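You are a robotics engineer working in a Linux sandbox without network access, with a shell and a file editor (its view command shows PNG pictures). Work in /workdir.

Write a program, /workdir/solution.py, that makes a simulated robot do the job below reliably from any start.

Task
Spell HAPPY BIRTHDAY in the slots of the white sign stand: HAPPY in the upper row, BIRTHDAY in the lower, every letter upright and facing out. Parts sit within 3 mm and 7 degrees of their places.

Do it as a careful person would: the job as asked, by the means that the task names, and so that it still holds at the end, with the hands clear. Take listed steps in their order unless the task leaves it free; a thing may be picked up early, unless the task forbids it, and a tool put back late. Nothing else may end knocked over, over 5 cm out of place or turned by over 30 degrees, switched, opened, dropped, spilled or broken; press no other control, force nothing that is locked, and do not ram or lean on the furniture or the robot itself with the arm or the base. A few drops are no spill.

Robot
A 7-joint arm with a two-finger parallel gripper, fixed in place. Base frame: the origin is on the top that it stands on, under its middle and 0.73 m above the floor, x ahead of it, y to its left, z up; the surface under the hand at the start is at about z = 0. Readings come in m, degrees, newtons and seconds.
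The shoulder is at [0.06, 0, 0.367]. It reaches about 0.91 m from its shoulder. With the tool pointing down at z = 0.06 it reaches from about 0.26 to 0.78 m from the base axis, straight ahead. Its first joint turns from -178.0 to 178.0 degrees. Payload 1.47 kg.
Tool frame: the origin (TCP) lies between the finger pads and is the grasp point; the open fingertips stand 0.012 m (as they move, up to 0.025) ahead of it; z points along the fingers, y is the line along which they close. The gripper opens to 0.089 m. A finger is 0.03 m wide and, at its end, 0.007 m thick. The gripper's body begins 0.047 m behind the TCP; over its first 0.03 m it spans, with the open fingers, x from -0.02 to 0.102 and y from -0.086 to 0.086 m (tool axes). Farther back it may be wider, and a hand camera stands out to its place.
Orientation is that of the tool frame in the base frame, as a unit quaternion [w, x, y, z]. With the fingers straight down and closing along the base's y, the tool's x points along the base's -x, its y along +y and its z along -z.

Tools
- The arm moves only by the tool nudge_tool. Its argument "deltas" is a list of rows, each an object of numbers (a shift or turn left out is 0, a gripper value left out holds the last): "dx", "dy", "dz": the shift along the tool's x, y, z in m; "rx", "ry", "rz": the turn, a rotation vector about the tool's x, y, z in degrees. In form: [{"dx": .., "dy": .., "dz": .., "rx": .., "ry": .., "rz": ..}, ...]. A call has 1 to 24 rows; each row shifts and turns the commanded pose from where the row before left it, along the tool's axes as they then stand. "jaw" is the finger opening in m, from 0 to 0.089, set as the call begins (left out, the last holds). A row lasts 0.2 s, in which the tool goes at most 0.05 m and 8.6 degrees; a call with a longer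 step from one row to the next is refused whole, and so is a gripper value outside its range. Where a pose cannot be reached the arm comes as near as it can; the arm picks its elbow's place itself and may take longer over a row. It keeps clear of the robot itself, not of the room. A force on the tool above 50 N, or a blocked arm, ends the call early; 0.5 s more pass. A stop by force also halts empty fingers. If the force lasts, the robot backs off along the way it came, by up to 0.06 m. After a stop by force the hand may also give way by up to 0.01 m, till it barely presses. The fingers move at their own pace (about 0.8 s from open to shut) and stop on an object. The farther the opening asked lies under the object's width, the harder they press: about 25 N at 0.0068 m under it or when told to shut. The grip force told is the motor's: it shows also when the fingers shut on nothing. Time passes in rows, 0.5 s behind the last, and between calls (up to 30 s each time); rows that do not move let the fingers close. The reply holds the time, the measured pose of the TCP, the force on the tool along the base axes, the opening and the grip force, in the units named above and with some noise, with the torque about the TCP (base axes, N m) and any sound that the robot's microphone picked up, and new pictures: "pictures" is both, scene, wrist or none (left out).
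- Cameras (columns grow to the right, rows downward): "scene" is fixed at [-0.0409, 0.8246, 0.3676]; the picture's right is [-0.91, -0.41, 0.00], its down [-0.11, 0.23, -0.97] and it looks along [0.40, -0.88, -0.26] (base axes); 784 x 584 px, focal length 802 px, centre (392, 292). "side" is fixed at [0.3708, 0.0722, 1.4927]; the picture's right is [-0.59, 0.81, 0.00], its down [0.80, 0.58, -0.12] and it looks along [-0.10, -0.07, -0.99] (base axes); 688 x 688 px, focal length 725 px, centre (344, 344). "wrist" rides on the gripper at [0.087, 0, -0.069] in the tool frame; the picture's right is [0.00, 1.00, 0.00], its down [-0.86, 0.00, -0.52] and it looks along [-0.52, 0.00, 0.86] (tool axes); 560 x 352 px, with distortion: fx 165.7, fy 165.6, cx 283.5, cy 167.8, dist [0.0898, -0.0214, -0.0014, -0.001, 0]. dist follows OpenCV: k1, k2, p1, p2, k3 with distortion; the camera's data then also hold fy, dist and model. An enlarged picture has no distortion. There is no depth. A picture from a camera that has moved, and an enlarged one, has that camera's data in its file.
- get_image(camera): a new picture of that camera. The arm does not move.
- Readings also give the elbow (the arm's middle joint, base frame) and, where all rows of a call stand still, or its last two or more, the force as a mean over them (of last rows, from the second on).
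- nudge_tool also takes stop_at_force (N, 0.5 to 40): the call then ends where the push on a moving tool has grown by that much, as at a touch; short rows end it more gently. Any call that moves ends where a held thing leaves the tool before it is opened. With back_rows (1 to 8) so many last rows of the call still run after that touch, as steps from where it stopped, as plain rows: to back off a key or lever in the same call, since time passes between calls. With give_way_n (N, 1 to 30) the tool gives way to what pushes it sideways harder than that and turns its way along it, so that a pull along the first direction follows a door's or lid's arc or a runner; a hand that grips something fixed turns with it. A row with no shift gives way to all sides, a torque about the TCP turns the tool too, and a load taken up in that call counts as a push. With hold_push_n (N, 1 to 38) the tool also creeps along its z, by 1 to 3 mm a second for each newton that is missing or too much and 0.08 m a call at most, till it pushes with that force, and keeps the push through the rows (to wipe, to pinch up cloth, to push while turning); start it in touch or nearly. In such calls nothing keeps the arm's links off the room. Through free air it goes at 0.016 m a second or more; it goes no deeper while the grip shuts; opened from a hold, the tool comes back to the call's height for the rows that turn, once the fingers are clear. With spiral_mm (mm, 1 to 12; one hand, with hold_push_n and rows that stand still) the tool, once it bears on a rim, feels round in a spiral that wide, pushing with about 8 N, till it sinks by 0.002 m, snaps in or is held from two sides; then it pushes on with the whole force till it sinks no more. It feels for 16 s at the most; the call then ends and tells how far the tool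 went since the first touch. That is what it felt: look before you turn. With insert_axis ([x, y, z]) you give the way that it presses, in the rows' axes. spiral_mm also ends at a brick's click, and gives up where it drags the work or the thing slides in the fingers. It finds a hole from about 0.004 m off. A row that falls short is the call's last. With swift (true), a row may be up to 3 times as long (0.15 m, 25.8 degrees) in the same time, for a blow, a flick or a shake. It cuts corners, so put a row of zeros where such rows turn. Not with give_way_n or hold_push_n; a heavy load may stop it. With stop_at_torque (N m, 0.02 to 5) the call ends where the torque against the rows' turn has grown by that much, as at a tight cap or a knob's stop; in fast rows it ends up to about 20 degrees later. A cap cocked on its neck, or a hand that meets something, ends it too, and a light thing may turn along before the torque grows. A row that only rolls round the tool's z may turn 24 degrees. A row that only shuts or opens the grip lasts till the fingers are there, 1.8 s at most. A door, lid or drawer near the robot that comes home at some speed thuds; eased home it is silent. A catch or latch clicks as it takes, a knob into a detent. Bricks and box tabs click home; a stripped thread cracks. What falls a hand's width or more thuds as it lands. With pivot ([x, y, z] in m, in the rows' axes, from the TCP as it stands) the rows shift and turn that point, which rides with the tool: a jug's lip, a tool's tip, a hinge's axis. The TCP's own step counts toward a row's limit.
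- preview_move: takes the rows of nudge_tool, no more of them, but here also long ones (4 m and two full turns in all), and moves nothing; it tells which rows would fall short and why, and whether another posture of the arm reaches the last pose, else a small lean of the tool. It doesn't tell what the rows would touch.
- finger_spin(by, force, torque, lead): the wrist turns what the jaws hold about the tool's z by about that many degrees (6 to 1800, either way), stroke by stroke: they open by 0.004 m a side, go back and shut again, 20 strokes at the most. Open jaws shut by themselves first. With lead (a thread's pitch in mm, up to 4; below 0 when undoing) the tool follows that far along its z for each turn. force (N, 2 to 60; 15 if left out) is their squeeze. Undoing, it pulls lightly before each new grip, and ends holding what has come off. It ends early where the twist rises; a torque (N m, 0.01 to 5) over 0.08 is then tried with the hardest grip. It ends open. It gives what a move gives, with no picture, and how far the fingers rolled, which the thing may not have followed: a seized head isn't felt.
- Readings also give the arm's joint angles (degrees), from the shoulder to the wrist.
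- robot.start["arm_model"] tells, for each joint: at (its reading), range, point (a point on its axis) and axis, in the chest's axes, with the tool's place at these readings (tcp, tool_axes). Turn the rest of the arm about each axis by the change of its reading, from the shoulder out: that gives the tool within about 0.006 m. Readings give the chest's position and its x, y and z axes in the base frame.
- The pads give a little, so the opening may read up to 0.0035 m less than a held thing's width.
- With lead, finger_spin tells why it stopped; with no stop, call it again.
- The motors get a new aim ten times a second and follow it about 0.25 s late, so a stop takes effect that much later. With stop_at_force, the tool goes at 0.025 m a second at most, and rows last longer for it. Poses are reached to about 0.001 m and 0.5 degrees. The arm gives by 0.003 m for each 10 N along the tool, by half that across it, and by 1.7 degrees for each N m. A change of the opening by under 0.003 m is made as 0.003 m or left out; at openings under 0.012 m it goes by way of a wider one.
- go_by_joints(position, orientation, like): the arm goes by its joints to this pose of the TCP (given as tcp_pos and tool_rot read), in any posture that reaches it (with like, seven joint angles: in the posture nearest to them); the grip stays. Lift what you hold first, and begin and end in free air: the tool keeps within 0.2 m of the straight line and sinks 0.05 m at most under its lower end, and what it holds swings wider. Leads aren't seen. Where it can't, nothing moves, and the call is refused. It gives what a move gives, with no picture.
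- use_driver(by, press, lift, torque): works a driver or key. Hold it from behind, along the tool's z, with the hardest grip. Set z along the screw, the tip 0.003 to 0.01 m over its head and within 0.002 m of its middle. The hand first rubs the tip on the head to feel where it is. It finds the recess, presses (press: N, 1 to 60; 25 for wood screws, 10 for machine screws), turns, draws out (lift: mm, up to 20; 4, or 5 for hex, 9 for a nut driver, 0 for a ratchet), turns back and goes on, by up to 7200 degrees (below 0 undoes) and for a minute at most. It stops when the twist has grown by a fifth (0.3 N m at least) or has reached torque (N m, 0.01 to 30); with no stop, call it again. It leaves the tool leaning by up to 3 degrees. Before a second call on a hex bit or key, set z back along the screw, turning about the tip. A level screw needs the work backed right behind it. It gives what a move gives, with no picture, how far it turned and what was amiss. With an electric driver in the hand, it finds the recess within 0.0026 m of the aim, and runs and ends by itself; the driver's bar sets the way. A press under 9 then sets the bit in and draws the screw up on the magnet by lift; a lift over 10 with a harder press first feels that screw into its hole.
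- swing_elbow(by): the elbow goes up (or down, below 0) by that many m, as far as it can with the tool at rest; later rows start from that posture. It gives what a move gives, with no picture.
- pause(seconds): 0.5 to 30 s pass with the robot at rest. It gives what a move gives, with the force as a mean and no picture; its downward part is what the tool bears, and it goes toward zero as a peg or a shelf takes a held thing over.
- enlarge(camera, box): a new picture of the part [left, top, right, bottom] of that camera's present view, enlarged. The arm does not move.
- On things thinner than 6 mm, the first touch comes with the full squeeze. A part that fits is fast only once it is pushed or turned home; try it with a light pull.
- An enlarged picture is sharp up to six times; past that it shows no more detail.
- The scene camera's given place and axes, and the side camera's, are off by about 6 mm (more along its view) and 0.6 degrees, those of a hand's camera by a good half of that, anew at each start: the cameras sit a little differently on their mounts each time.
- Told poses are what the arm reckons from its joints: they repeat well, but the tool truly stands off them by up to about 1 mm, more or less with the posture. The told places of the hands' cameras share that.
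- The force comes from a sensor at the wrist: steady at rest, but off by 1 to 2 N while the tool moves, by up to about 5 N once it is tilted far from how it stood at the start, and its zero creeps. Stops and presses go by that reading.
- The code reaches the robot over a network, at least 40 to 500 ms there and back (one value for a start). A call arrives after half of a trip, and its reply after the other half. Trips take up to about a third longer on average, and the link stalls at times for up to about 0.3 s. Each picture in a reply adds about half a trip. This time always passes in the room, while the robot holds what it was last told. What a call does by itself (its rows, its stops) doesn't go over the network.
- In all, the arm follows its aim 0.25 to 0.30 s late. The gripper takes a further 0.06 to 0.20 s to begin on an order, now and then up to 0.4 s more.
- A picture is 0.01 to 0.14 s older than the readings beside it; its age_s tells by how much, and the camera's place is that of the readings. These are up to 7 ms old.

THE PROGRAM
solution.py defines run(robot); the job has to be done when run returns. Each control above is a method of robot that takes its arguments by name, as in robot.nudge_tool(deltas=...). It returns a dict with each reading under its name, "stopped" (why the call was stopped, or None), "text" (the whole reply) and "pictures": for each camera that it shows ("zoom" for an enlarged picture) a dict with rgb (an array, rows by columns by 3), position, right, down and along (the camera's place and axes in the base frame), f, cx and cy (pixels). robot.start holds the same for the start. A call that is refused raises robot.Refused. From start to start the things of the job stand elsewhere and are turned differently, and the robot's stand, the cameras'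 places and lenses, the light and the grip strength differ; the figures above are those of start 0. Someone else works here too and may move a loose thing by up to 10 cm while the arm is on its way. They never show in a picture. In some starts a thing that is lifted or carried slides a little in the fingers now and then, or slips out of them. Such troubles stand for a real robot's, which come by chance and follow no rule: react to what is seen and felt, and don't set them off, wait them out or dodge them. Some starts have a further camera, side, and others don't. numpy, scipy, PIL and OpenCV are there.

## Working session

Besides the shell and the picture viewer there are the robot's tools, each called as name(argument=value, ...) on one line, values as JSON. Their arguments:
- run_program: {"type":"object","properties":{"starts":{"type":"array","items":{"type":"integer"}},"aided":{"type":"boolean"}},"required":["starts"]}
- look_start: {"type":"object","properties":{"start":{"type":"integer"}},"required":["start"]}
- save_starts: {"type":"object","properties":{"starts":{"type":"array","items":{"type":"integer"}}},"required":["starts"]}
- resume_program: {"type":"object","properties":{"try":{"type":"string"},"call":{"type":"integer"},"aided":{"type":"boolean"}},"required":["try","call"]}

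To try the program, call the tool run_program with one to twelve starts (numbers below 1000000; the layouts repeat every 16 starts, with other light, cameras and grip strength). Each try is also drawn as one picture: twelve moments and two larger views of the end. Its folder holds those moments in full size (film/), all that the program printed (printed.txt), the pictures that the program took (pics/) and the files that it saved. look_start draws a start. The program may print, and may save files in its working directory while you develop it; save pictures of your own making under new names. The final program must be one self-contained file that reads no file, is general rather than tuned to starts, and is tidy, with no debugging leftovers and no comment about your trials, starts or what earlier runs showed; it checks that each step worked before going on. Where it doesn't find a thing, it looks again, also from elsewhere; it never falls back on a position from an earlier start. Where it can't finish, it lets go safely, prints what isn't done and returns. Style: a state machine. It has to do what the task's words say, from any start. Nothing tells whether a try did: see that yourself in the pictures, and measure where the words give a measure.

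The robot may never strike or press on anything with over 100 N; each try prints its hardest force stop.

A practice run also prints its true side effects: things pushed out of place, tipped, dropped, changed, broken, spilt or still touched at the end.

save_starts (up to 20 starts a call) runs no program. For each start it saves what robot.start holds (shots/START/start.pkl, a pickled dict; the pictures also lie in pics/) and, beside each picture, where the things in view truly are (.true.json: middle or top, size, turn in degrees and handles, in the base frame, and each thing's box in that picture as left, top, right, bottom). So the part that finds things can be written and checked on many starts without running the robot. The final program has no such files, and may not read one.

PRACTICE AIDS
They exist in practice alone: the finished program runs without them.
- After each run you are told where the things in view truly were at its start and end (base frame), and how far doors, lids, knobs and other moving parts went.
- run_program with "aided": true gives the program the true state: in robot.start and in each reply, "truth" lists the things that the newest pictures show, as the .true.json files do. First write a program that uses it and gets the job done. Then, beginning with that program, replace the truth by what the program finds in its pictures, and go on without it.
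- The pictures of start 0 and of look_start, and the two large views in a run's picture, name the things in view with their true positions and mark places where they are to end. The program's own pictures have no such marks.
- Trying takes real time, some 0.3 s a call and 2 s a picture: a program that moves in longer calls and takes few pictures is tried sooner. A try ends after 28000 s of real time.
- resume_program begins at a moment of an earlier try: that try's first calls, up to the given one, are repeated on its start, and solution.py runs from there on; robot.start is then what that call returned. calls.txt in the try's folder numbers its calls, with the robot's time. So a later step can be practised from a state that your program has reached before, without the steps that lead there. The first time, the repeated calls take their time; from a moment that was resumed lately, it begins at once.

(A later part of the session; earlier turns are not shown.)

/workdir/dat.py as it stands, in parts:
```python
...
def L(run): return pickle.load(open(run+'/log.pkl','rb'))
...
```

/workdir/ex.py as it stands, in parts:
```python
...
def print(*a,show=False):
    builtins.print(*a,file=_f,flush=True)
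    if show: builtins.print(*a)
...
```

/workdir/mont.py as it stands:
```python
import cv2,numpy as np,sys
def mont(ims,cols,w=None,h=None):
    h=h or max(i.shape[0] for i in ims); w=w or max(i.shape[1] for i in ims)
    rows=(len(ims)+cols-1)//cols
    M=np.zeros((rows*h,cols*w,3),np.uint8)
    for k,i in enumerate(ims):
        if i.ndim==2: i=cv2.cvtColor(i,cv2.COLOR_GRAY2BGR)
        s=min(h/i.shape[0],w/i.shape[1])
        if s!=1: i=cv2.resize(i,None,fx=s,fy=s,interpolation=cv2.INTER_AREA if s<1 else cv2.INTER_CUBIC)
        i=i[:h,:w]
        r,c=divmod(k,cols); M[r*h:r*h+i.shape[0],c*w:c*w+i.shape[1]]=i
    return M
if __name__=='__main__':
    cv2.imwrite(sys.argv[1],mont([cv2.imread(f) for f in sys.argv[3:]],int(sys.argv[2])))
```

View /workdir/v/m.png

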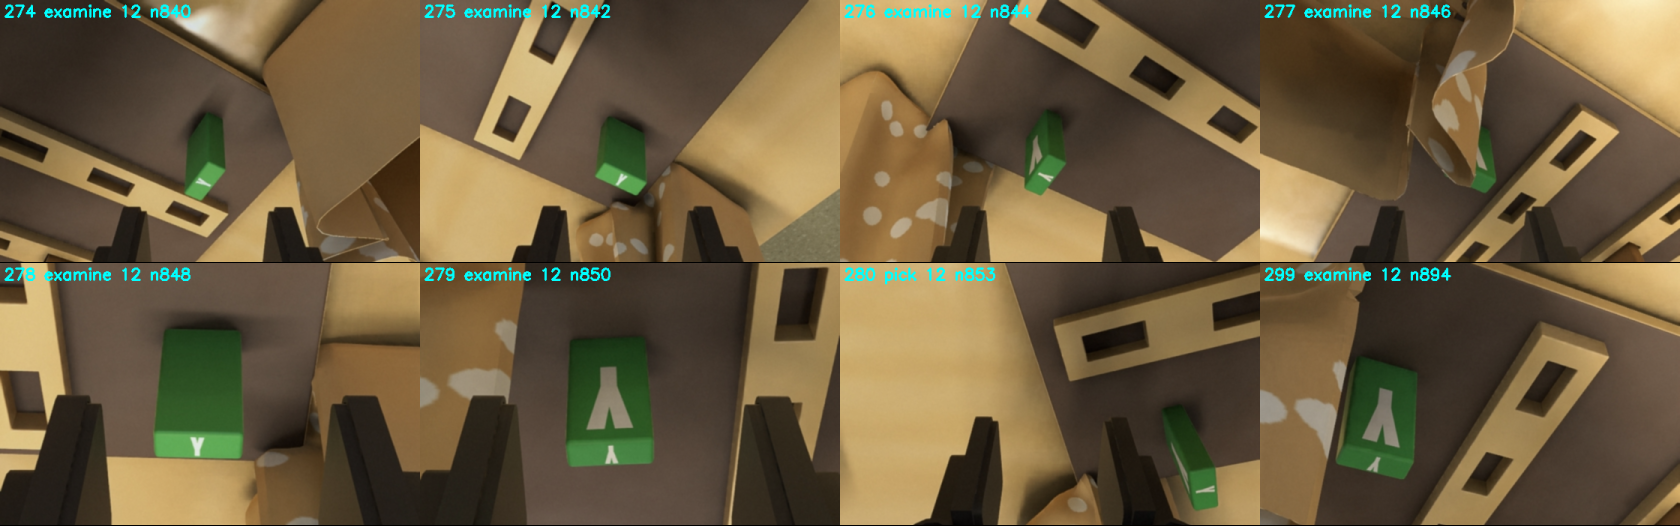

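```bash
cd /workdir && cat > /tmp/t58.py <<'EOF'
from dat import *
log=L('runs/030_start74');last={}
for i,r in enumerate(log):
    for t in r['truth']:
        if 'letter tile' in t['name'] or 'spare' in t['name']: continue
        c=np.array(t.get('centre',t.get('top')));n=t['name']
        if n not in last or np.linalg.norm(c-last[n])>.003: print(i,r['n'],r['tag'],r['place'],n,c*1000,t.get('yaw'),t.get('tilt'),t.get('size'),'tcp',r['tool'][:3,3].round(3)*1000);last[n]=c
EOF
python3 - < /tmp/t58.py | cut -c1-190
```

```text
0 2 survey None sign stand [ 261. -300.   33.] -28.0 0 [0.3, 0.108, 0.066] tcp [ 255. -337.  385.]
0 2 survey None favour jar lid [ 565. -250.   81.] 90.0 0 [0.071, 0.071, 0.014] tcp [ 255. -337.  385.]
1 5 survey None kraft party bag [582. -99.  60.] None None None tcp [ 427. -133.  385.]
2 7 survey None left letter board [391.  -9.  14.] -82.0 2 [0.27, 0.28, 0.019] tcp [426. 134. 385.]
3 9 survey None favour box [412. 430.  33.] 3.0 0 [0.061, 0.061, 0.057] tcp [255. 338. 385.]
3 9 survey None fruit chew bar [ 84. 378.  10.] 0.0 0 [0.09, 0.026, 0.012] tcp [255. 338. 385.]
4 11 survey None fruit chew bar [ 80. 425.  10.] 5.0 0 [0.09, 0.026, 0.012] tcp [196. 419. 300.]
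4 11 survey None fruit chew bar [ 84. 378.  10.] 0.0 0 [0.09, 0.026, 0.012] tcp [196. 419. 300.]
5 13 survey None favour box [492. 431.  33.] -2.0 0 [0.061, 0.061, 0.057] tcp [415. 259. 300.]
7 17 survey None favour jar [ 565. -250.   43.] 90.0 0 [0.072, 0.071, 0.085] tcp [ 416. -258.  299.]
17 39 take_stock None right letter board [ 368. -628.   10.] -113.0 0 [0.27, 0.28, 0.019] tcp [ 265. -584.  200.]
51 174 search 6 favour box [412. 430.  33.] 3.0 0 [0.061, 0.061, 0.057] tcp [254. 338. 384.]
52 176 search 6 fruit chew bar [ 80. 425.  10.] 5.0 0 [0.09, 0.026, 0.012] tcp [196. 418. 300.]
52 176 search 6 fruit chew bar [ 84. 378.  10.] 0.0 0 [0.09, 0.026, 0.012] tcp [196. 418. 300.]
53 178 search 6 favour box [492. 431.  33.] -2.0 0 [0.061, 0.061, 0.057] tcp [415. 260. 300.]
70 223 examine 6 kraft party bag [585. -96.  62.] None None None tcp [503. 107. 170.]
88 285 search 8 favour box [412. 430.  33.] 3.0 0 [0.061, 0.061, 0.057] tcp [254. 338. 385.]
89 287 search 8 fruit chew bar [ 80. 425.  10.] 5.0 0 [0.09, 0.026, 0.012] tcp [196. 418. 300.]
89 287 search 8 fruit chew bar [ 84. 378.  10.] 0.0 0 [0.09, 0.026, 0.012] tcp [196. 418. 300.]
90 289 search 8 favour box [492. 431.  33.] -2.0 0 [0.061, 0.061, 0.057] tcp [415. 260. 300.]
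122 372 put_down 8 kraft party bag [587. -94.  61.] None None None tcp [471. -70. 116.]
123 379 examine 8 kraft party bag [590. -89.  61.] None None None tcp [513. -27. 170.]
123 379 examine 8 left letter board [394.  -4.  13.] -81.0 2 [0.27, 0.28, 0.019] tcp [513. -27. 170.]
124 381 examine 8 left letter board [398.   2.  13.] -79.0 2 [0.27, 0.28, 0.019] tcp [456. -50. 170.]
124 381 examine 8 kraft party bag [598. -83.  61.] None None None tcp [456. -50. 170.]
125 383 examine 8 kraft party bag [606. -79.  60.] None None None tcp [ 478. -106.  170.]
126 385 examine 8 kraft party bag [609. -79.  60.] None None None tcp [535. -84. 170.]
130 395 search 8 favour box [419. 437.  33.] 4.0 0 [0.061, 0.061, 0.057] tcp [254. 337. 384.]
131 397 search 8 fruit chew bar [ 80. 425.  10.] 5.0 0 [0.09, 0.026, 0.012] tcp [196. 419. 300.]
131 397 search 8 fruit chew bar [ 84. 378.  10.] 0.0 0 [0.09, 0.026, 0.012] tcp [196. 419. 300.]
132 399 search 8 favour box [499. 440.  33.] -1.0 0 [0.061, 0.061, 0.057] tcp [415. 259. 300.]
133 401 search 8 kraft party bag [603. -98.  61.] None None None tcp [499.  -0. 300.]
145 425 examine 8 kraft party bag [ 600. -104.   61.] None None None tcp [562.   0. 160.]
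146 428 pick 8 kraft party bag [ 596. -110.   61.] None None None tcp [504. -44. 115.]
147 434 insert 8 left letter board [395.  -2.  13.] -80.0 1 [0.27, 0.28, 0.019] tcp [ 217. -242.  175.]
152 452 search 9 kraft party bag [ 593. -115.   61.] None None None tcp [ 427. -133.  386.]
154 456 search 9 favour box [419. 437.  33.] 4.0 0 [0.061, 0.061, 0.057] tcp [254. 338. 385.]
155 458 search 9 fruit chew bar [ 80. 425.  10.] 5.0 0 [0.09, 0.026, 0.012] tcp [196. 418. 300.]
155 458 search 9 fruit chew bar [ 84. 378.  10.] 0.0 0 [0.09, 0.026, 0.012] tcp [196. 418. 300.]
156 460 search 9 favour box [499. 440.  33.] -1.0 0 [0.061, 0.061, 0.057] tcp [415. 259. 300.]
174 504 search 9 favour box [419. 437.  33.] 4.0 0 [0.061, 0.061, 0.057] tcp [255. 338. 385.]
175 506 search 9 fruit chew bar [ 80. 425.  10.] 5.0 0 [0.09, 0.026, 0.012] tcp [196. 418. 300.]
175 506 search 9 fruit chew bar [ 84. 378.  10.] 0.0 0 [0.09, 0.026, 0.012] tcp [196. 418. 300.]
176 508 search 9 favour box [499. 440.  33.] -1.0 0 [0.061, 0.061, 0.057] tcp [415. 260. 301.]
192 617 examine 9 kraft party bag [ 588. -122.   61.] None None None tcp [521.  -3. 170.]
192 617 examine 9 left letter board [393.  -6.  13.] -81.0 1 [0.27, 0.28, 0.019] tcp [521.  -3. 170.]
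194 621 examine 9 kraft party bag [ 585. -126.   61.] None None None tcp [491. -84. 170.]
195 623 examine 9 kraft party bag [ 582. -129.   61.] None None None tcp [546. -58. 170.]
197 627 examine 9 left letter board [388. -12.  13.] -84.0 1 [0.27, 0.28, 0.019] tcp [453.  11. 160.]
198 630 pick 9 kraft party bag [ 578. -135.   61.] None None None tcp [497. -47. 116.]
199 636 insert 9 left letter board [385. -16.  13.] -85.0 1 [0.27, 0.28, 0.019] tcp [ 243. -257.  176.]
208 671 search 11 kraft party bag [ 571. -144.   61.] None None None tcp [ 427. -133.  385.]
210 675 search 11 favour box [419. 437.  33.] 4.0 0 [0.061, 0.061, 0.057] tcp [254. 338. 385.]
211 677 search 11 fruit chew bar [ 80. 425.  10.] 5.0 0 [0.09, 0.026, 0.012] tcp [195. 418. 299.]
211 677 search 11 fruit chew bar [ 84. 378.  10.] 0.0 0 [0.09, 0.026, 0.012] tcp [195. 418. 299.]
212 679 search 11 favour box [499. 440.  33.] -1.0 0 [0.061, 0.061, 0.057] tcp [415. 260. 300.]
246 764 search 12 favour box [419. 437.  33.] 4.0 0 [0.061, 0.061, 0.057] tcp [255. 338. 384.]
247 766 search 12 fruit chew bar [ 80. 425.  10.] 5.0 0 [0.09, 0.026, 0.012] tcp [196. 418. 300.]
247 766 search 12 fruit chew bar [ 84. 378.  10.] 0.0 0 [0.09, 0.026, 0.012] tcp [196. 418. 300.]
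248 768 search 12 favour box [499. 440.  33.] -1.0 0 [0.061, 0.061, 0.057] tcp [414. 259. 300.]
274 840 examine 12 kraft party bag [ 570. -147.   61.] None None None tcp [520. -54. 170.]
278 848 examine 12 left letter board [381. -20.  13.] -87.0 1 [0.27, 0.28, 0.019] tcp [477.  -7. 160.]
278 848 examine 12 kraft party bag [ 567. -149.   61.] None None None tcp [477.  -7. 160.]
279 850 examine 12 kraft party bag [ 586. -121.   68.] None None None tcp [ 489. -152.  160.]
280 853 pick 12 kraft party bag [632. -24.  69.] None None None tcp [481. -80. 117.]
283 862 search 12 left letter board [428.  87.  13.] -52.0 2 [0.27, 0.28, 0.019] tcp [426. 133. 384.]
284 864 search 12 favour box [419. 437.  33.] 4.0 0 [0.061, 0.061, 0.057] tcp [254. 337. 385.]
285 866 search 12 fruit chew bar [ 80. 425.  10.] 5.0 0 [0.09, 0.026, 0.012] tcp [196. 419. 301.]
285 866 search 12 fruit chew bar [ 84. 378.  10.] 0.0 0 [0.09, 0.026, 0.012] tcp [196. 419. 301.]
286 868 search 12 favour box [499. 440.  33.] -1.0 0 [0.061, 0.061, 0.057] tcp [414. 259. 300.]
287 870 search 12 kraft party bag [652. 104.  69.] None None None tcp [499.  -0. 300.]
298 892 examine 12 left letter board [428.  95.  13.] -50.0 2 [0.27, 0.28, 0.019] tcp [478. 119. 160.]
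299 894 examine 12 kraft party bag [644. 161.  69.] None None None tcp [613.  64. 161.]
299 894 examine 12 left letter board [429. 111.  13.] -45.0 2 [0.27, 0.28, 0.019] tcp [613.  64. 161.]
300 897 pick 12 left letter board [423. 157.  13.] -31.0 2 [0.27, 0.28, 0.019] tcp [544.  90. 117.]
303 906 search 12 left letter board [413. 185.  13.] -22.0 2 [0.27, 0.28, 0.019] tcp [426. 134. 384.]
304 908 search 12 favour box [419. 437.  33.] 4.0 0 [0.061, 0.061, 0.057] tcp [254. 338. 385.]
305 910 search 12 fruit chew bar [ 80. 425.  10.] 5.0 0 [0.09, 0.026, 0.012] tcp [195. 417. 299.]
305 910 search 12 fruit chew bar [ 84. 378.  10.] 0.0 0 [0.09, 0.026, 0.012] tcp [195. 417. 299.]
306 912 search 12 kraft party bag [587. 316.  65.] None None None tcp [415. 259. 300.]
314 929 examine 12 favour box [499. 440.  33.] -1.0 0 [0.061, 0.061, 0.057] tcp [505. 287. 170.]
319 939 examine 12 kraft party bag [581. 326.  64.] None None None tcp [586. 256. 160.]
319 939 examine 12 favour box [589. 445.  33.] 6.0 0 [0.061, 0.061, 0.057] tcp [586. 256. 160.]
320 942 pick 12 left letter board [409. 194.  13.] -20.0 2 [0.27, 0.28, 0.019] tcp [512. 245. 117.]
324 954 search 12 favour box [419. 437.  33.] 4.0 0 [0.061, 0.061, 0.057] tcp [254. 338. 385.]
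325 956 search 12 fruit chew bar [ 80. 425.  10.] 5.0 0 [0.09, 0.026, 0.012] tcp [196. 419. 300.]
325 956 search 12 fruit chew bar [ 84. 378.  10.] 0.0 0 [0.09, 0.026, 0.012] tcp [196. 419. 300.]
334 975 examine 12 favour box [499. 440.  33.] -1.0 0 [0.061, 0.061, 0.057] tcp [537. 290. 170.]
338 983 examine 12 kraft party bag [584. 328.  64.] None None None tcp [458. 315. 160.]
338 983 examine 12 favour box [419. 437.  33.] 4.0 0 [0.061, 0.061, 0.057] tcp [458. 315. 160.]
340 988 pick 12 kraft party bag [586. 331.  64.] None None None tcp [505. 258. 117.]
340 988 pick 12 left letter board [407. 197.  13.] -18.0 2 [0.27, 0.28, 0.019] tcp [505. 258. 117.]
```

```bash
cd /workdir && ls && wc -l src/*.py && cat src/a_head.py && cat /tmp/t58.py
```

```text
__pycache__
build.sh
dat.py
dev
ex.py
ex2.py
ex_common.py
fitgeo.py
geo.py
ins.py
kin.py
lp.py
lv.py
mont.py
pics
runs
shots
solution.py
sph.py
src
start0
sub.py
summ.py
t_plan.py
t_plan2.py
v
   91 src/a_head.py
  196 src/b_kin.py
  120 src/c_view.py
  264 src/d_fit.py
   86 src/d_read.py
  114 src/d_seek.py
  168 src/e_arm.py
  246 src/f_plan.py
  517 src/g_job.py
 1802 total
"""Spell HAPPY BIRTHDAY in the sign stand with the letter tiles from the two boards.

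All lengths are in metres and all angles in degrees. A pose is a 4 x 4 matrix in the base frame.
The frames of tile, board and stand have z up, x along the reading direction and the front at -y.
"""
import collections
import enum
import functools
import itertools

import cv2
import numpy as np
from scipy.ndimage import gaussian_filter1d
from scipy.optimize import linear_sum_assignment
from scipy.spatial.transform import Rotation

# ---------------------------------------------------------------- poses


def pose(position=(0, 0, 0), turn=(0, 0, 0)):
    """The pose at `position`, turned by the rotation vector `turn`."""
    result = np.eye(4)
    result[:3, :3] = Rotation.from_rotvec(turn, degrees=True).as_matrix()
    result[:3, 3] = position
    return result


def shift(x=0.0, y=0.0, z=0.0):
    return pose((x, y, z))


def turn(x=0.0, y=0.0, z=0.0):
    return pose(turn=(x, y, z))


def inv(frame):
    return np.linalg.inv(frame)


def apply(frame, points):
    return np.asarray(points, float) @ frame[:3, :3].T + frame[:3, 3]


def rotation_of(frame):
    return Rotation.from_matrix(frame[:3, :3]).as_rotvec(degrees=True)


def heading(frame):
    return np.degrees(np.arctan2(frame[1, 0], frame[0, 0]))


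def lean(frame):
    """How far the frame's z is from pointing up."""
    return np.degrees(np.arccos(np.clip(frame[2, 2], -1, 1)))


def apart(one, other):
    """Distance and angle between two poses."""
    step = inv(one) @ other
    return np.linalg.norm(step[:3, 3]), np.linalg.norm(rotation_of(step))


def near(one, other, distance, angle):
    return all(np.less(apart(one, other), (distance, angle)))


def at_height(frame, z):
    return shift(z=z - frame[2, 3]) @ frame


def unit(vectors):
    return vectors / np.maximum(np.linalg.norm(vectors, axis=-1, keepdims=True), 1e-12)


def overlay(points, onto):
    """The level shift and turn that lays points best on others."""
    one, other = (each[:, 0] + 1j * each[:, 1] for each in (points, onto))
    angle = np.angle(np.vdot(one - one.mean(), other - other.mean()), deg=True)
    return shift(*onto.mean(0)) @ turn(z=angle) @ shift(*-points.mean(0))


def corners(half):
    return np.array(list(itertools.product((-1, 1), repeat=3))) * half


def first(entry):
    return entry[0]


DOWN = turn(x=180)

from dat import *
log=L('runs/030_start74');last={}
for i,r in enumerate(log):
    for t in r['truth']:
        if 'letter tile' in t['name'] or 'spare' in t['name']: continue
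        c=np.array(t.get('centre',t.get('top')));n=t['name']
        if n not in last or np.linalg.norm(c-last[n])>.003: print(i,r['n'],r['tag'],r['place'],n,c*1000,t.get('yaw'),t.get('tilt'),t.get('size'),'tcp',r['tool'][:3,3].round(3)*1000);last[n]=c
```

```bash
cd /workdir && cat src/g_job.py
```

```text
# ---------------------------------------------------------------- the job

OVERVIEW = [shift(SHOULDER[0]) @ turn(z=azimuth) @ shift(radius, 0, height) @ DOWN @ turn(y=21)
            for radius, height, azimuths in ((0.39, 0.385, (-60, -20, 20, 60)), (0.44, 0.3, (72, 36, 0, -36, -72)))
            for azimuth in azimuths]
# Where to aim, from the middle of a slot, and at what push (N) to give up, in one go after the other.
NUDGES = np.array([(0, 0), (0.8, 0), (-0.8, 0), (0, 1), (0, -1), (0, 0), (1.5, 0), (-1.5, 0), (0.8, 1.2), (-0.8, -1.2),
                   (0.8, -1.2), (-0.8, 1.2), (2.2, 0), (-2.2, 0), (0, 2), (0, -2)]) / 1000
TOUCH_FORCES = [3.0] * 5 + [4.5] * 11
# How far a tile may be from where it is thought to be: shifts and turns, to be tried one after the other.
MEASURED = [[0.0005, 0.0005, 0.0005, 1, 1, 1]]
GUESSED = [[0.002, 0.002, 0.002, 4, 4, 4]]
STANDS_ABOUT = [[0.003, 0.003, 0.0005, 0.7, 0.7, 2], [0.007, 0.007, 0.001, 2, 2, 5]]
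IN_SLOT = [[0.0007, 0.0007, 0.002, 3, 2, 1.5], [0.001, 0.001, 0.006, 5, 4, 2]]
MAX_SURVEYS, MAX_SETBACKS, MAX_INSPECTIONS, MAX_STEPS = 4, 9, 4, 400


class State(enum.Enum):
    """Each state is handled by the method of Job that bears its name."""

    SURVEY = enum.auto()
    TAKE_STOCK = enum.auto()
    CHOOSE = enum.auto()
    REVIEW = enum.auto()
    MAKE_ROOM = enum.auto()
    PICK = enum.auto()
    CARRY = enum.auto()
    INSERT = enum.auto()
    CHECK = enum.auto()
    BACK_OFF = enum.auto()
    PUT_DOWN = enum.auto()
    SEARCH = enum.auto()
    EXAMINE = enum.auto()
    INSPECT = enum.auto()
    FINISH = enum.auto()
    DONE = enum.auto()


class Tile:
    """What is known of a tile. Unless it is located, its frame only tells where it was last."""

    def __init__(self, frame, palette, reading):
        self.frame, self.reading = frame, reading
        self.colour = max(palette, key=lambda colour: akin(np.array(palette), colour).sum())
        self.place = None
        self.located, self.seated = True, False
        self.setbacks, self.put_downs, self.tried = 0, 0, []
        self.set_aside = []

    @property
    def letter(self):
        return SLOTS[self.place][0]

    def rank(self):
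        """First come lost and hemmed-in tiles, then the lower row, which the upper would block. Hard ones wait."""
        put_off = self.setbacks // 4
        return self.located or put_off > 0, not self.set_aside, SEATS[self.place][2, 3], put_off, self.place

    def lose(self, near_to):
        self.frame, self.located, self.seated = near_to, False, False


class Job:
    def __init__(self, robot):
        self.arm = Arm(robot)
        self.stand, self.boards, self.tiles = None, [], []
        self.overview, self.clutter, self.blocked, self.occupied = [], None, [], []
        self.stand_in_doubt = False
        self.tile, self.hold, self.spots = None, None, []
        self.rounds, self.dice = collections.Counter(), np.random.default_rng(0)

    def run(self):
        state = State.SURVEY
        while state is not State.DONE:
            self.rounds[state] += 1
            if sum(self.rounds.values()) > MAX_STEPS:
                state = State.FINISH
            try:
                state = getattr(self, state.name.lower())()
            except (Setback, ValueError, self.arm.robot.Refused) as setback:
                print(f"{state.name}: {setback}")
                if isinstance(setback, Dropped):
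                    self.tile.lose(self.arm.tool @ self.hold)
                elif isinstance(setback, Blocked):
                    self.blocked.append(self.arm.tool)
                state = State.DONE if state is State.FINISH else State.BACK_OFF

    # ------------------------------------------------------------ what is known

    def things(self, *but):
        """Boxes that fill all known things but the given tiles."""
        return [*ROBOT_BOXES, *self.furnishings(*but)]

    def furnishings(self, *but):
        return [*placed(self.stand, STAND_BOXES), *(box for board in self.boards for box in placed(board, BOARD_BOXES)),
                *((tile.frame, TILE) for tile in self.tiles if tile.located and tile not in but)]

    def seat(self, tile):
        return self.stand @ SEATS[tile.place]

    def stand_model(self):
        return StandModel([SEATS[tile.place] for tile in self.tiles if tile.seated])

    def planner(self, tile, movable=()):
        others = [other for other in self.tiles if not other.seated and other not in (tile, *movable)]
        berths = [(other.frame, BERTH) for other in others if other.located]
        occupied = self.occupied + [other.frame for other in others if not other.located]
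        return Planner(self.things(tile, *movable) + berths, self.clutter, self.boards, tile.tried, self.blocked,
                       occupied, [other.frame for other in movable])

    def must_wait(self, tile):
        """Whether the tile is to be kept out of the way of another that has yet to be gripped."""
        return any(tile in other.set_aside for other in self.tiles if other.setbacks < MAX_SETBACKS)

    def move_stand(self, frame):
        self.stand = pose((*frame[:2, 3], 0), (0, 0, heading(frame)))
        for tile in self.tiles:
            if tile.seated:
                tile.frame = self.seat(tile)

    def refit(self, views, tile, frame, spreads):
        """Fit a tile near a pose: its frame there, and the share of its edges that the views bear out."""
        boxes = grown(self.things(tile), 0.0003)
        model = BlockModel([tile.colour, *palette_at(views, frame, boxes)[:3]])
        best, most = frame, 0.0
        for spread in spreads:
            found, support, _ = fit(views, model, frame, spread, boxes)
            if support > most + 0.04:
                best, most = found, support
            if most > 0.85:
                break
        return best, most

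    def settle(self, views, tile, frame):
        """Fit a tile near a guessed pose: its frame or None, and the views in which no unknown thing hides it."""
        frame, _ = self.refit(views, tile, frame, GUESSED)
        supports = [self.refit([view], tile, frame, MEASURED)[1] for view in views]
        clear = [view for view, support in zip(views, supports) if support > max(supports) - 0.3]
        frame, support = self.refit(clear, tile, frame, GUESSED)
        return frame if len(clear) > 1 and support > 0.5 else None, clear

    def recognise(self, views, tile, frame, turns):
        """The pose that its letter gives the tile, or None if what the views show at this pose is another thing."""
        boxes = grown(self.things(tile), 0.0003)
        reading = read_tile(views, frame, boxes, turns)
        score, frame = reading[tile.letter]
        reads = score > -0.15 and lead(reading, tile.letter) > -0.1
        return frame if reads and any(akin(colour, tile.colour) > 0.3
                                      for colour in palette_at(views, frame, boxes)) else None

    # ------------------------------------------------------------ looking

    def look_over(self, tools):
        return [self.arm.look() for tool in tools if self.arm.visit([[tool]], like=np.zeros(7))]

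    def look_around(self, middle, azimuths, distance, height, points):
        """Enlarged views of the points from several sides of a place on the table."""
        return [self.arm.look(points) for azimuth in azimuths
                if self.arm.visit([*vantages(middle, azimuth, distance, height, (8,), (0, 30, -30)),
                                   *vantages(middle, azimuth, 0.06, height)])]

    def look_at_stand(self, frame):
        boxes = [*STAND_BOXES, *((SEATS[tile.place], TILE) for tile in self.tiles if tile.seated)]
        return self.look_around(frame, (0, 90, 180, 270), 0.15, 0.21, bounds(placed(frame, boxes), 0.01))

    def find_stand(self, views):
        """Look at the likely places from four sides. The first success also tells how the camera sits."""
        mount_spread = [0.002, 0.002, 0.003, 0.4, 0.4, 0.4] if self.stand is None else [0] * 6
        for score, frame in stand_candidates(views):
            close = self.look_at_stand(frame) if score > 0.2 else []
            if len(close) >= 2:
                frame, support, change = fit(close, self.stand_model(), frame, [0.005, 0.005, 0, 0, 0, 2],
                                             mount_spread=mount_spread)
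                if support > 0.55:
                    self.arm.mount = self.arm.mount @ change
                    for view in views:
                        view.mount = self.arm.mount
                    self.move_stand(frame)
                    return True
        return False

    def read_board(self, board, slant):
        """Look at a board from both sides; keep it and its tiles if it holds any."""
        views = [self.arm.look(bounds([(board @ rack @ shift(z=0.02), half + 0.004 + [0, 0, 0.022])], 0.005))
                 for azimuth in (slant - 90, slant + 90)
                 if self.arm.visit(vantages(board, azimuth, 0.17, 0.2, (15, 0), (0, 25, -25, 70, -70)))
                 for rack, half in RACKS]
        found = {}
        for spread in (0.006, 0.003):
            for i, pocket in enumerate(POCKETS):
                boxes = placed(board, RACKS + [(other, TILE + spread / 2) for other in POCKETS if other is not pocket])
                palette = palette_at(views, board @ pocket, boxes)[:3]
                if palette and i not in found:
                    frame, support, _ = fit(views, BlockModel(palette), board @ pocket,
                                            [spread, spread, 0.002, 1.5, 1.5, 3], boxes)
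                    reading = read_tile(views, frame, boxes, SYMMETRIES[:2])
                    if support > 0.5 and max(score for score, _ in reading.values()) > 0.1:
                        found[i] = Tile(frame, palette_at(views, frame, boxes)[:3] or palette, reading)
            if len(found) < 3:
                return
            board = overlay(np.array([POCKETS[i][:3, 3] for i in found]),
                            np.array([tile.frame[:3, 3] for tile in found.values()]))
        self.boards.append(board)
        self.tiles += found.values()

    def assign(self):
        """Give each place the tile that reads most like its letter; tell whether all places have one."""
        if not self.tiles:
            return False
        leads = np.array([[lead(tile.reading, letter) for tile in self.tiles] for letter, _ in SLOTS])
        for place, i in zip(*linear_sum_assignment(-np.maximum(leads, -0.05))):
            if leads[place, i] > -0.02:
                self.tiles[i].place, self.tiles[i].frame = place, self.tiles[i].reading[SLOTS[place][0]][1]
        return sum(tile.place is not None for tile in self.tiles) == len(SLOTS)

    def follow_boards(self, views):
        """Where a board has been moved, take note of its new place and that of the tiles on it."""
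        found = [frame @ turn(z=flip) for score, frame in board_candidates(views) if score > 0.2 for flip in (0, 180)]
        for i, board in enumerate(self.boards):
            now = at_height(next((frame for frame in found if near(frame, board, 0.15, 60)), board), board[2, 3])
            if not near(now, board, 0.012, 5):
                self.boards[i] = now
                for tile in self.tiles:
                    if any(near(tile.frame, board @ pocket, 0.012, 181) for pocket in POCKETS):
                        tile.frame = now @ inv(board) @ tile.frame

    def look_again(self):
        """Take the overview anew and see whether the stand, the boards or other things have been moved."""
        self.arm.open(JAW_MAX)
        views = self.look_over([view.tool for view in self.overview])
        self.stand_in_doubt = False
        if views:
            self.find_stand(views)
            self.follow_boards(views)
            self.clutter = clutter_map(views, self.things())
        return views

    def measure_hold(self):
        """See how the tile sits in the fingers, between whose faces it may have slid and turned."""
        arm, across = self.arm, np.abs(self.hold[1, :3]) > 0.7
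        spreads = [[*np.where(across, 0.0007, slide), *np.where(across, twist, 0.5)]
                   for slide, twist in ((0.001, 1.5), (0.004, 4), (0.008, 15))]
        held = arm.tool @ self.hold
        held, support = self.refit([arm.look(bounds([(held, TILE)], 0.012))], self.tile, held, spreads)
        if support > 0.45:
            self.hold = inv(arm.tool) @ held
        return support > 0.45

    def sight_slot(self):
        """The frame of the held tile's slot as it is seen from here, or None."""
        slot = SLOTS[self.tile.place][1]
        view = self.arm.look(bounds([(self.stand @ slot, np.array([0.06, 0.05, 0]))]))
        for off, twist, enough in ((0.0015, 0.4, 0.6), (0.008, 3, 0.8)):
            stand, support, _ = fit([view], self.stand_model(), self.stand, [off, off, 0.001, 0.15, 0.15, twist],
                                    [(self.arm.tool @ self.hold, TILE + 0.001)])
            if support > enough and near(stand @ slot, self.stand @ slot, SLOT_PITCH / 2, 15):
                self.move_stand(stand)
                return stand @ slot
        return None

    def push_in(self, slot, force):
        """Push the held tile down from just above a slot; tell whether it is deep enough to be let go.

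        After a touch on the slot's bevel the hand gives way towards the middle, so a second push may go in.
        """
        arm, unloaded = self.arm, self.arm.push

        def depth(tool):
            return -apply(inv(slot) @ tool @ self.hold, [0, 0, -TILE[2]])[2]

        def push(to, step, limit):
            arm.line(shift(z=depth(arm.aim) - to) @ arm.aim, step=step, stop_at_force=limit)

        push(0.005, 0.001, force)
        if arm.stopped and depth(arm.tool) > 0.0007 and arm.push < unloaded + 2:
            push(0.006, 0.001, force)
        if not arm.stopped:
            push(SLOT_DEPTH - 0.0005, 0.0015, force + 1)
        return depth(arm.tool) > (0.0065 if arm.stopped else 0.003)

    def sits_well(self, views, tile):
        frame, support = self.refit(views, tile, tile.frame, IN_SLOT)
        return support > 0.45 and near(frame, tile.frame, 0.0028, 5.5)

    # ------------------------------------------------------------ the states

    def survey(self):
        """Look over the table, each time from other places, and find the stand."""
        if self.rounds[State.SURVEY] > MAX_SURVEYS:
            return State.FINISH
        aside = turn(z=(0, 12, -12)[(self.rounds[State.SURVEY] - 1) % 3])
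        self.overview = self.look_over([aside @ tool for tool in OVERVIEW])
        return State.TAKE_STOCK if self.overview and self.find_stand(self.overview) else State.SURVEY

    def take_stock(self):
        """Find the boards and read their tiles."""
        self.boards, self.tiles = [], []
        for score, board in board_candidates(self.overview):
            if len(self.boards) < 2 and score > 0.2:
                self.read_board(board, slant=(0, 20, -20)[(self.rounds[State.TAKE_STOCK] - 1) % 3])
        self.clutter = clutter_map(self.overview, self.things())
        return State.CHOOSE if self.assign() or self.rounds[State.SURVEY] == MAX_SURVEYS else State.SURVEY

    def choose(self):
        """Choose the tile to deal with next."""
        if self.stand_in_doubt:
            return State.REVIEW
        waiting = [tile for tile in self.tiles if tile.place is not None and not tile.seated
                   and tile.setbacks < MAX_SETBACKS and not (tile.located and self.must_wait(tile))]
        if not waiting:
            return State.INSPECT
        self.tile = min(waiting, key=Tile.rank)
        if self.tile.located:
            return State.PICK
        self.spots = [self.tile.frame]
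        return State.SEARCH if self.tile.frame[2, 3] > 0.11 else State.EXAMINE

    def review(self):
        self.look_again()
        return State.CHOOSE

    def make_room(self):
        """Choose a letter to set aside so that the fingers can get at a tile that is hemmed in."""
        stuck = self.tile
        movable = [tile for tile in self.tiles
                   if tile.located and tile.place is not None and tile is not stuck and tile.setbacks < MAX_SETBACKS
                   and near(tile.frame, stuck.frame, 0.12, 181)
                   and self.planner(tile).righting_take(tile.frame, to_stand=True)[1] is not None]
        _, take = self.planner(stuck, movable).righting_take(stuck.frame)
        for tile in movable:
            if take is not None and hinders(tile.frame, take):
                stuck.set_aside.append(tile)
                self.tile = tile
                return State.PICK
        stuck.setbacks += 3
        raise Setback(f"there is no room to grip the {stuck.letter}")

    def pick(self):
        """Take the tile: so that it can go into its slot, or else so that it can be stood up."""
        arm, tile = self.arm, self.tile
        planner, upright = self.planner(tile), lean(tile.frame) < 30
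        direct = planner.direct_take(tile.frame, self.seat(tile)) if upright and not self.must_wait(tile) else None
        take = direct or planner.righting_take(tile.frame)[1]
        if take is None:
            return State.MAKE_ROOM
        tile.tried.append(take.tool)
        arm.approach(take.tool, take.rise, jaw=take.jaw, stop_at_force=6)
        views = [arm.look(bounds([(tile.frame, TILE)], 0.025))]
        frame, support = self.refit(views, tile, tile.frame, STANDS_ABOUT if upright else MEASURED)
        if support < 0.45 or self.recognise(views, tile, frame, SYMMETRIES[:1]) is None:
            tile.setbacks += 1
            tile.lose(tile.frame)
            arm.withdraw()
            return State.SEARCH
        tool = frame @ inv(tile.frame) @ take.tool
        width = width_in(inv(take.gripped) @ take.tool)
        tile.lose(frame)
        arm.descend(tool, take.rise)
        if not arm.grab(width, width if direct else take.jaw - JAW_PLAY):
            arm.open(take.jaw)
            raise Setback(f"the {tile.letter} was not gripped")
        by_corners = arm.jaw > width + 0.002
        self.hold = inv(tool) @ frame if by_corners else inv(take.tool) @ take.gripped
        if not arm.withdraw():
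            raise Setback(f"the {tile.letter} was not lifted")
        tile.set_aside = []
        return State.CARRY if direct else State.PUT_DOWN

    def carry(self):
        seat = self.seat(self.tile)
        self.arm.approach(seat @ inv(self.hold), seat[:3, 2] * PLACE_RISE)
        return State.INSERT

    def insert(self):
        """Lower the tile gently into its slot; where it meets the rim, lift it, look and aim a little to the side."""
        arm, tile = self.arm, self.tile
        for nudge, force in zip(NUDGES, TOUCH_FORCES):
            if not self.measure_hold():
                raise Setback(f"the {tile.letter} has slid out of true in the fingers")
            slot = self.sight_slot()
            if slot is None:
                break
            if self.planner(tile).gap(SHORTFALL @ self.seat(tile) @ inv(self.hold), 2 * TILE[1]) < 0.0005:
                raise Setback(f"the {tile.letter} has slid too far in the fingers")
            hover, above = (slot @ shift(*nudge, TILE[2] + height) @ inv(self.hold)
                            for height in (PLACE_RISE - SLOT_DEPTH, 0.003))
            arm.way_out[0] = hover
            if arm.line(hover, above, step=0.012, stop_at_force=5) and self.push_in(slot, force):
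                arm.release()
                tile.frame, tile.located, tile.seated = self.seat(tile), True, True
                arm.line(hover, step=0.015)
                return State.CHECK
            arm.line(hover, step=0.015)
        self.stand_in_doubt = True
        raise Setback(f"the slot of the {tile.letter} is not where it was thought to be")

    def check(self):
        tile = self.tile
        views = [self.arm.look(bounds([(tile.frame, TILE)], 0.025))]
        self.arm.withdraw()
        if not self.sits_well(views, tile):
            tile.setbacks += 1
            tile.lose(tile.frame)
        return State.CHOOSE

    def back_off(self):
        """After a setback: get the hand clear, and get rid of a held tile so that it can be taken anew."""
        arm, tile = self.arm, self.tile
        if tile is None:
            return State.SURVEY
        tile.setbacks += 1
        if arm.holding and tile.setbacks > MAX_SETBACKS:
            tile.lose(arm.let_go() @ self.hold)
        arm.withdraw()
        return State.PUT_DOWN if arm.holding else State.CHOOSE

    def put_down(self):
        """Put the held tile on a free part of a mat, upright if the grip allows it."""
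        arm, tile = self.arm, self.tile
        self.measure_hold()
        planner = self.planner(tile)
        _, rest = planner.best_rest(inv(self.hold))
        if rest is None:
            rest = planner.any_rest(inv(self.hold), arm.tool @ self.hold)
        if rest is None:
            raise Setback(f"there is no place to put the {tile.letter} down")
        tile.tried.append(rest @ inv(self.hold))
        arm.approach(rest @ inv(self.hold), [0, 0, PICK_RISE], stop_at_force=5)
        measured = self.measure_hold()
        tool = rest @ inv(self.hold)
        arm.way_out[0] = shift(z=PICK_RISE) @ tool
        if arm.line(arm.way_out[0], shift(z=0.007) @ tool, step=0.01, stop_at_force=4):
            arm.line(shift(z=-0.006) @ tool, step=0.0007, stop_at_force=2.5)
        elif measured and arm.stopped:
            self.occupied.append(rest)
            raise Setback(f"something lies where the {tile.letter} was to be put down")
        arm.release()
        tile.lose(rest)
        arm.withdraw()
        tile.put_downs += 1
        tile.setbacks += tile.put_downs > 3
        return State.CHOOSE

    def search(self):
        """List the places at which the overview shows something new in the lost tile's colour."""
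        tile = self.tile
        views = self.look_again()
        known = [(other.frame, TILE + 0.003) for other in self.tiles if other.located]
        pockets = [(board @ pocket, TILE + 0.003) for board in self.boards for pocket in POCKETS]
        signs = [akin(view.image, tile.colour) * (1 - cover(view, known)) * (1 - 0.75 * cover(view, pockets))
                 * novelty(view, min(self.overview, key=lambda before: apart(before.tool, view.tool)))
                 for view in views]
        found = tile_candidates(views, signs, relief(self.furnishings()), tile.frame, 4) if views else []
        self.spots = [spot for score, spot in sorted([*found, (0.12, tile.frame)], key=first)[::-1] if score > 0.02]
        return State.EXAMINE

    def examine(self):
        """Look at the next likely spot from all sides, and if the tile is there find out how it lies."""
        tile = self.tile
        if not self.spots:
            tile.setbacks += 1
            return State.SEARCH if tile.setbacks < MAX_SETBACKS else State.CHOOSE
        spot, heights = shift(*self.spots.pop(0)[:2, 3]), relief(self.furnishings())
        top = lookup(heights, cells(bounds([(spot, TILE)], 0.015))).max() + 2 * TILE[2]
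        outward = np.degrees(np.arctan2(*(spot[:2, 3] - SHOULDER[:2])[::-1]))
        slant = (0, 30, -30)[tile.setbacks // 2 % 3]
        views = self.look_around(spot, outward + slant + np.arange(45, 360, 90), 0.13, 0.17,
                                 bounds([(spot @ shift(z=top / 2), np.array([0.055, 0.055, top / 2]))]))
        poses = [frame for frame in likely_poses(views, spot, tile.colour, heights, self.dice)
                 if not any(other.located and near(other.frame, frame, 0.011, 181) for other in self.tiles)]
        frame = self.settle(views, tile, poses[0])[0] if poses else None
        if frame is not None:
            telling = np.degrees(np.arctan2(*frame[1::-1, 2 if 45 < lean(frame) < 135 else 1]))
            views += self.look_around(shift(*frame[:2, 3]), telling + slant + np.array([0, 180]), 0.16, 0.16,
                                      bounds([(frame, TILE)], 0.015))
            frame, views = self.settle(views, tile, frame)
        if frame is not None:
            frame = self.recognise(views, tile, frame, SYMMETRIES)
        if frame is None:
            return State.EXAMINE
        tile.located, tile.seated = True, near(frame, self.seat(tile), 0.003, 6)
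        tile.frame = self.seat(tile) if tile.seated else frame
        return State.CHOOSE

    def inspect(self):
        """See that every letter still sits in its slot."""
        seated = [tile for tile in self.tiles if tile.seated]
        if not seated or self.rounds[State.INSPECT] > MAX_INSPECTIONS:
            return State.FINISH
        views = self.look_at_stand(self.stand)
        stand, support, _ = fit(views, self.stand_model(), self.stand, [0.002, 0.002, 0, 0, 0, 0.7])
        if support < 0.5:
            return State.REVIEW
        self.move_stand(stand)
        doubtful = [tile for tile in seated if not self.sits_well(views, tile)]
        for tile in doubtful:
            tile.lose(tile.frame)
        return State.CHOOSE if doubtful else State.FINISH

    def finish(self):
        """Tell what is not done, and leave the hand empty and clear."""
        filled = {tile.place for tile in self.tiles if tile.seated}
        for place, (letter, _) in enumerate(SLOTS):
            if place not in filled:
                word, index = ("BIRTHDAY", place) if place < 8 else ("HAPPY", place - 8)
                print(f"Not done: the {letter}, letter {index + 1} of {word}, is not known to be in its slot.")
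        if self.arm.holding:
            self.arm.let_go()
        if self.arm.withdraw():
            self.arm.visit([[tool] for tool in OVERVIEW[1:3]])
        return State.DONE


def run(robot):
    Job(robot).run()
```

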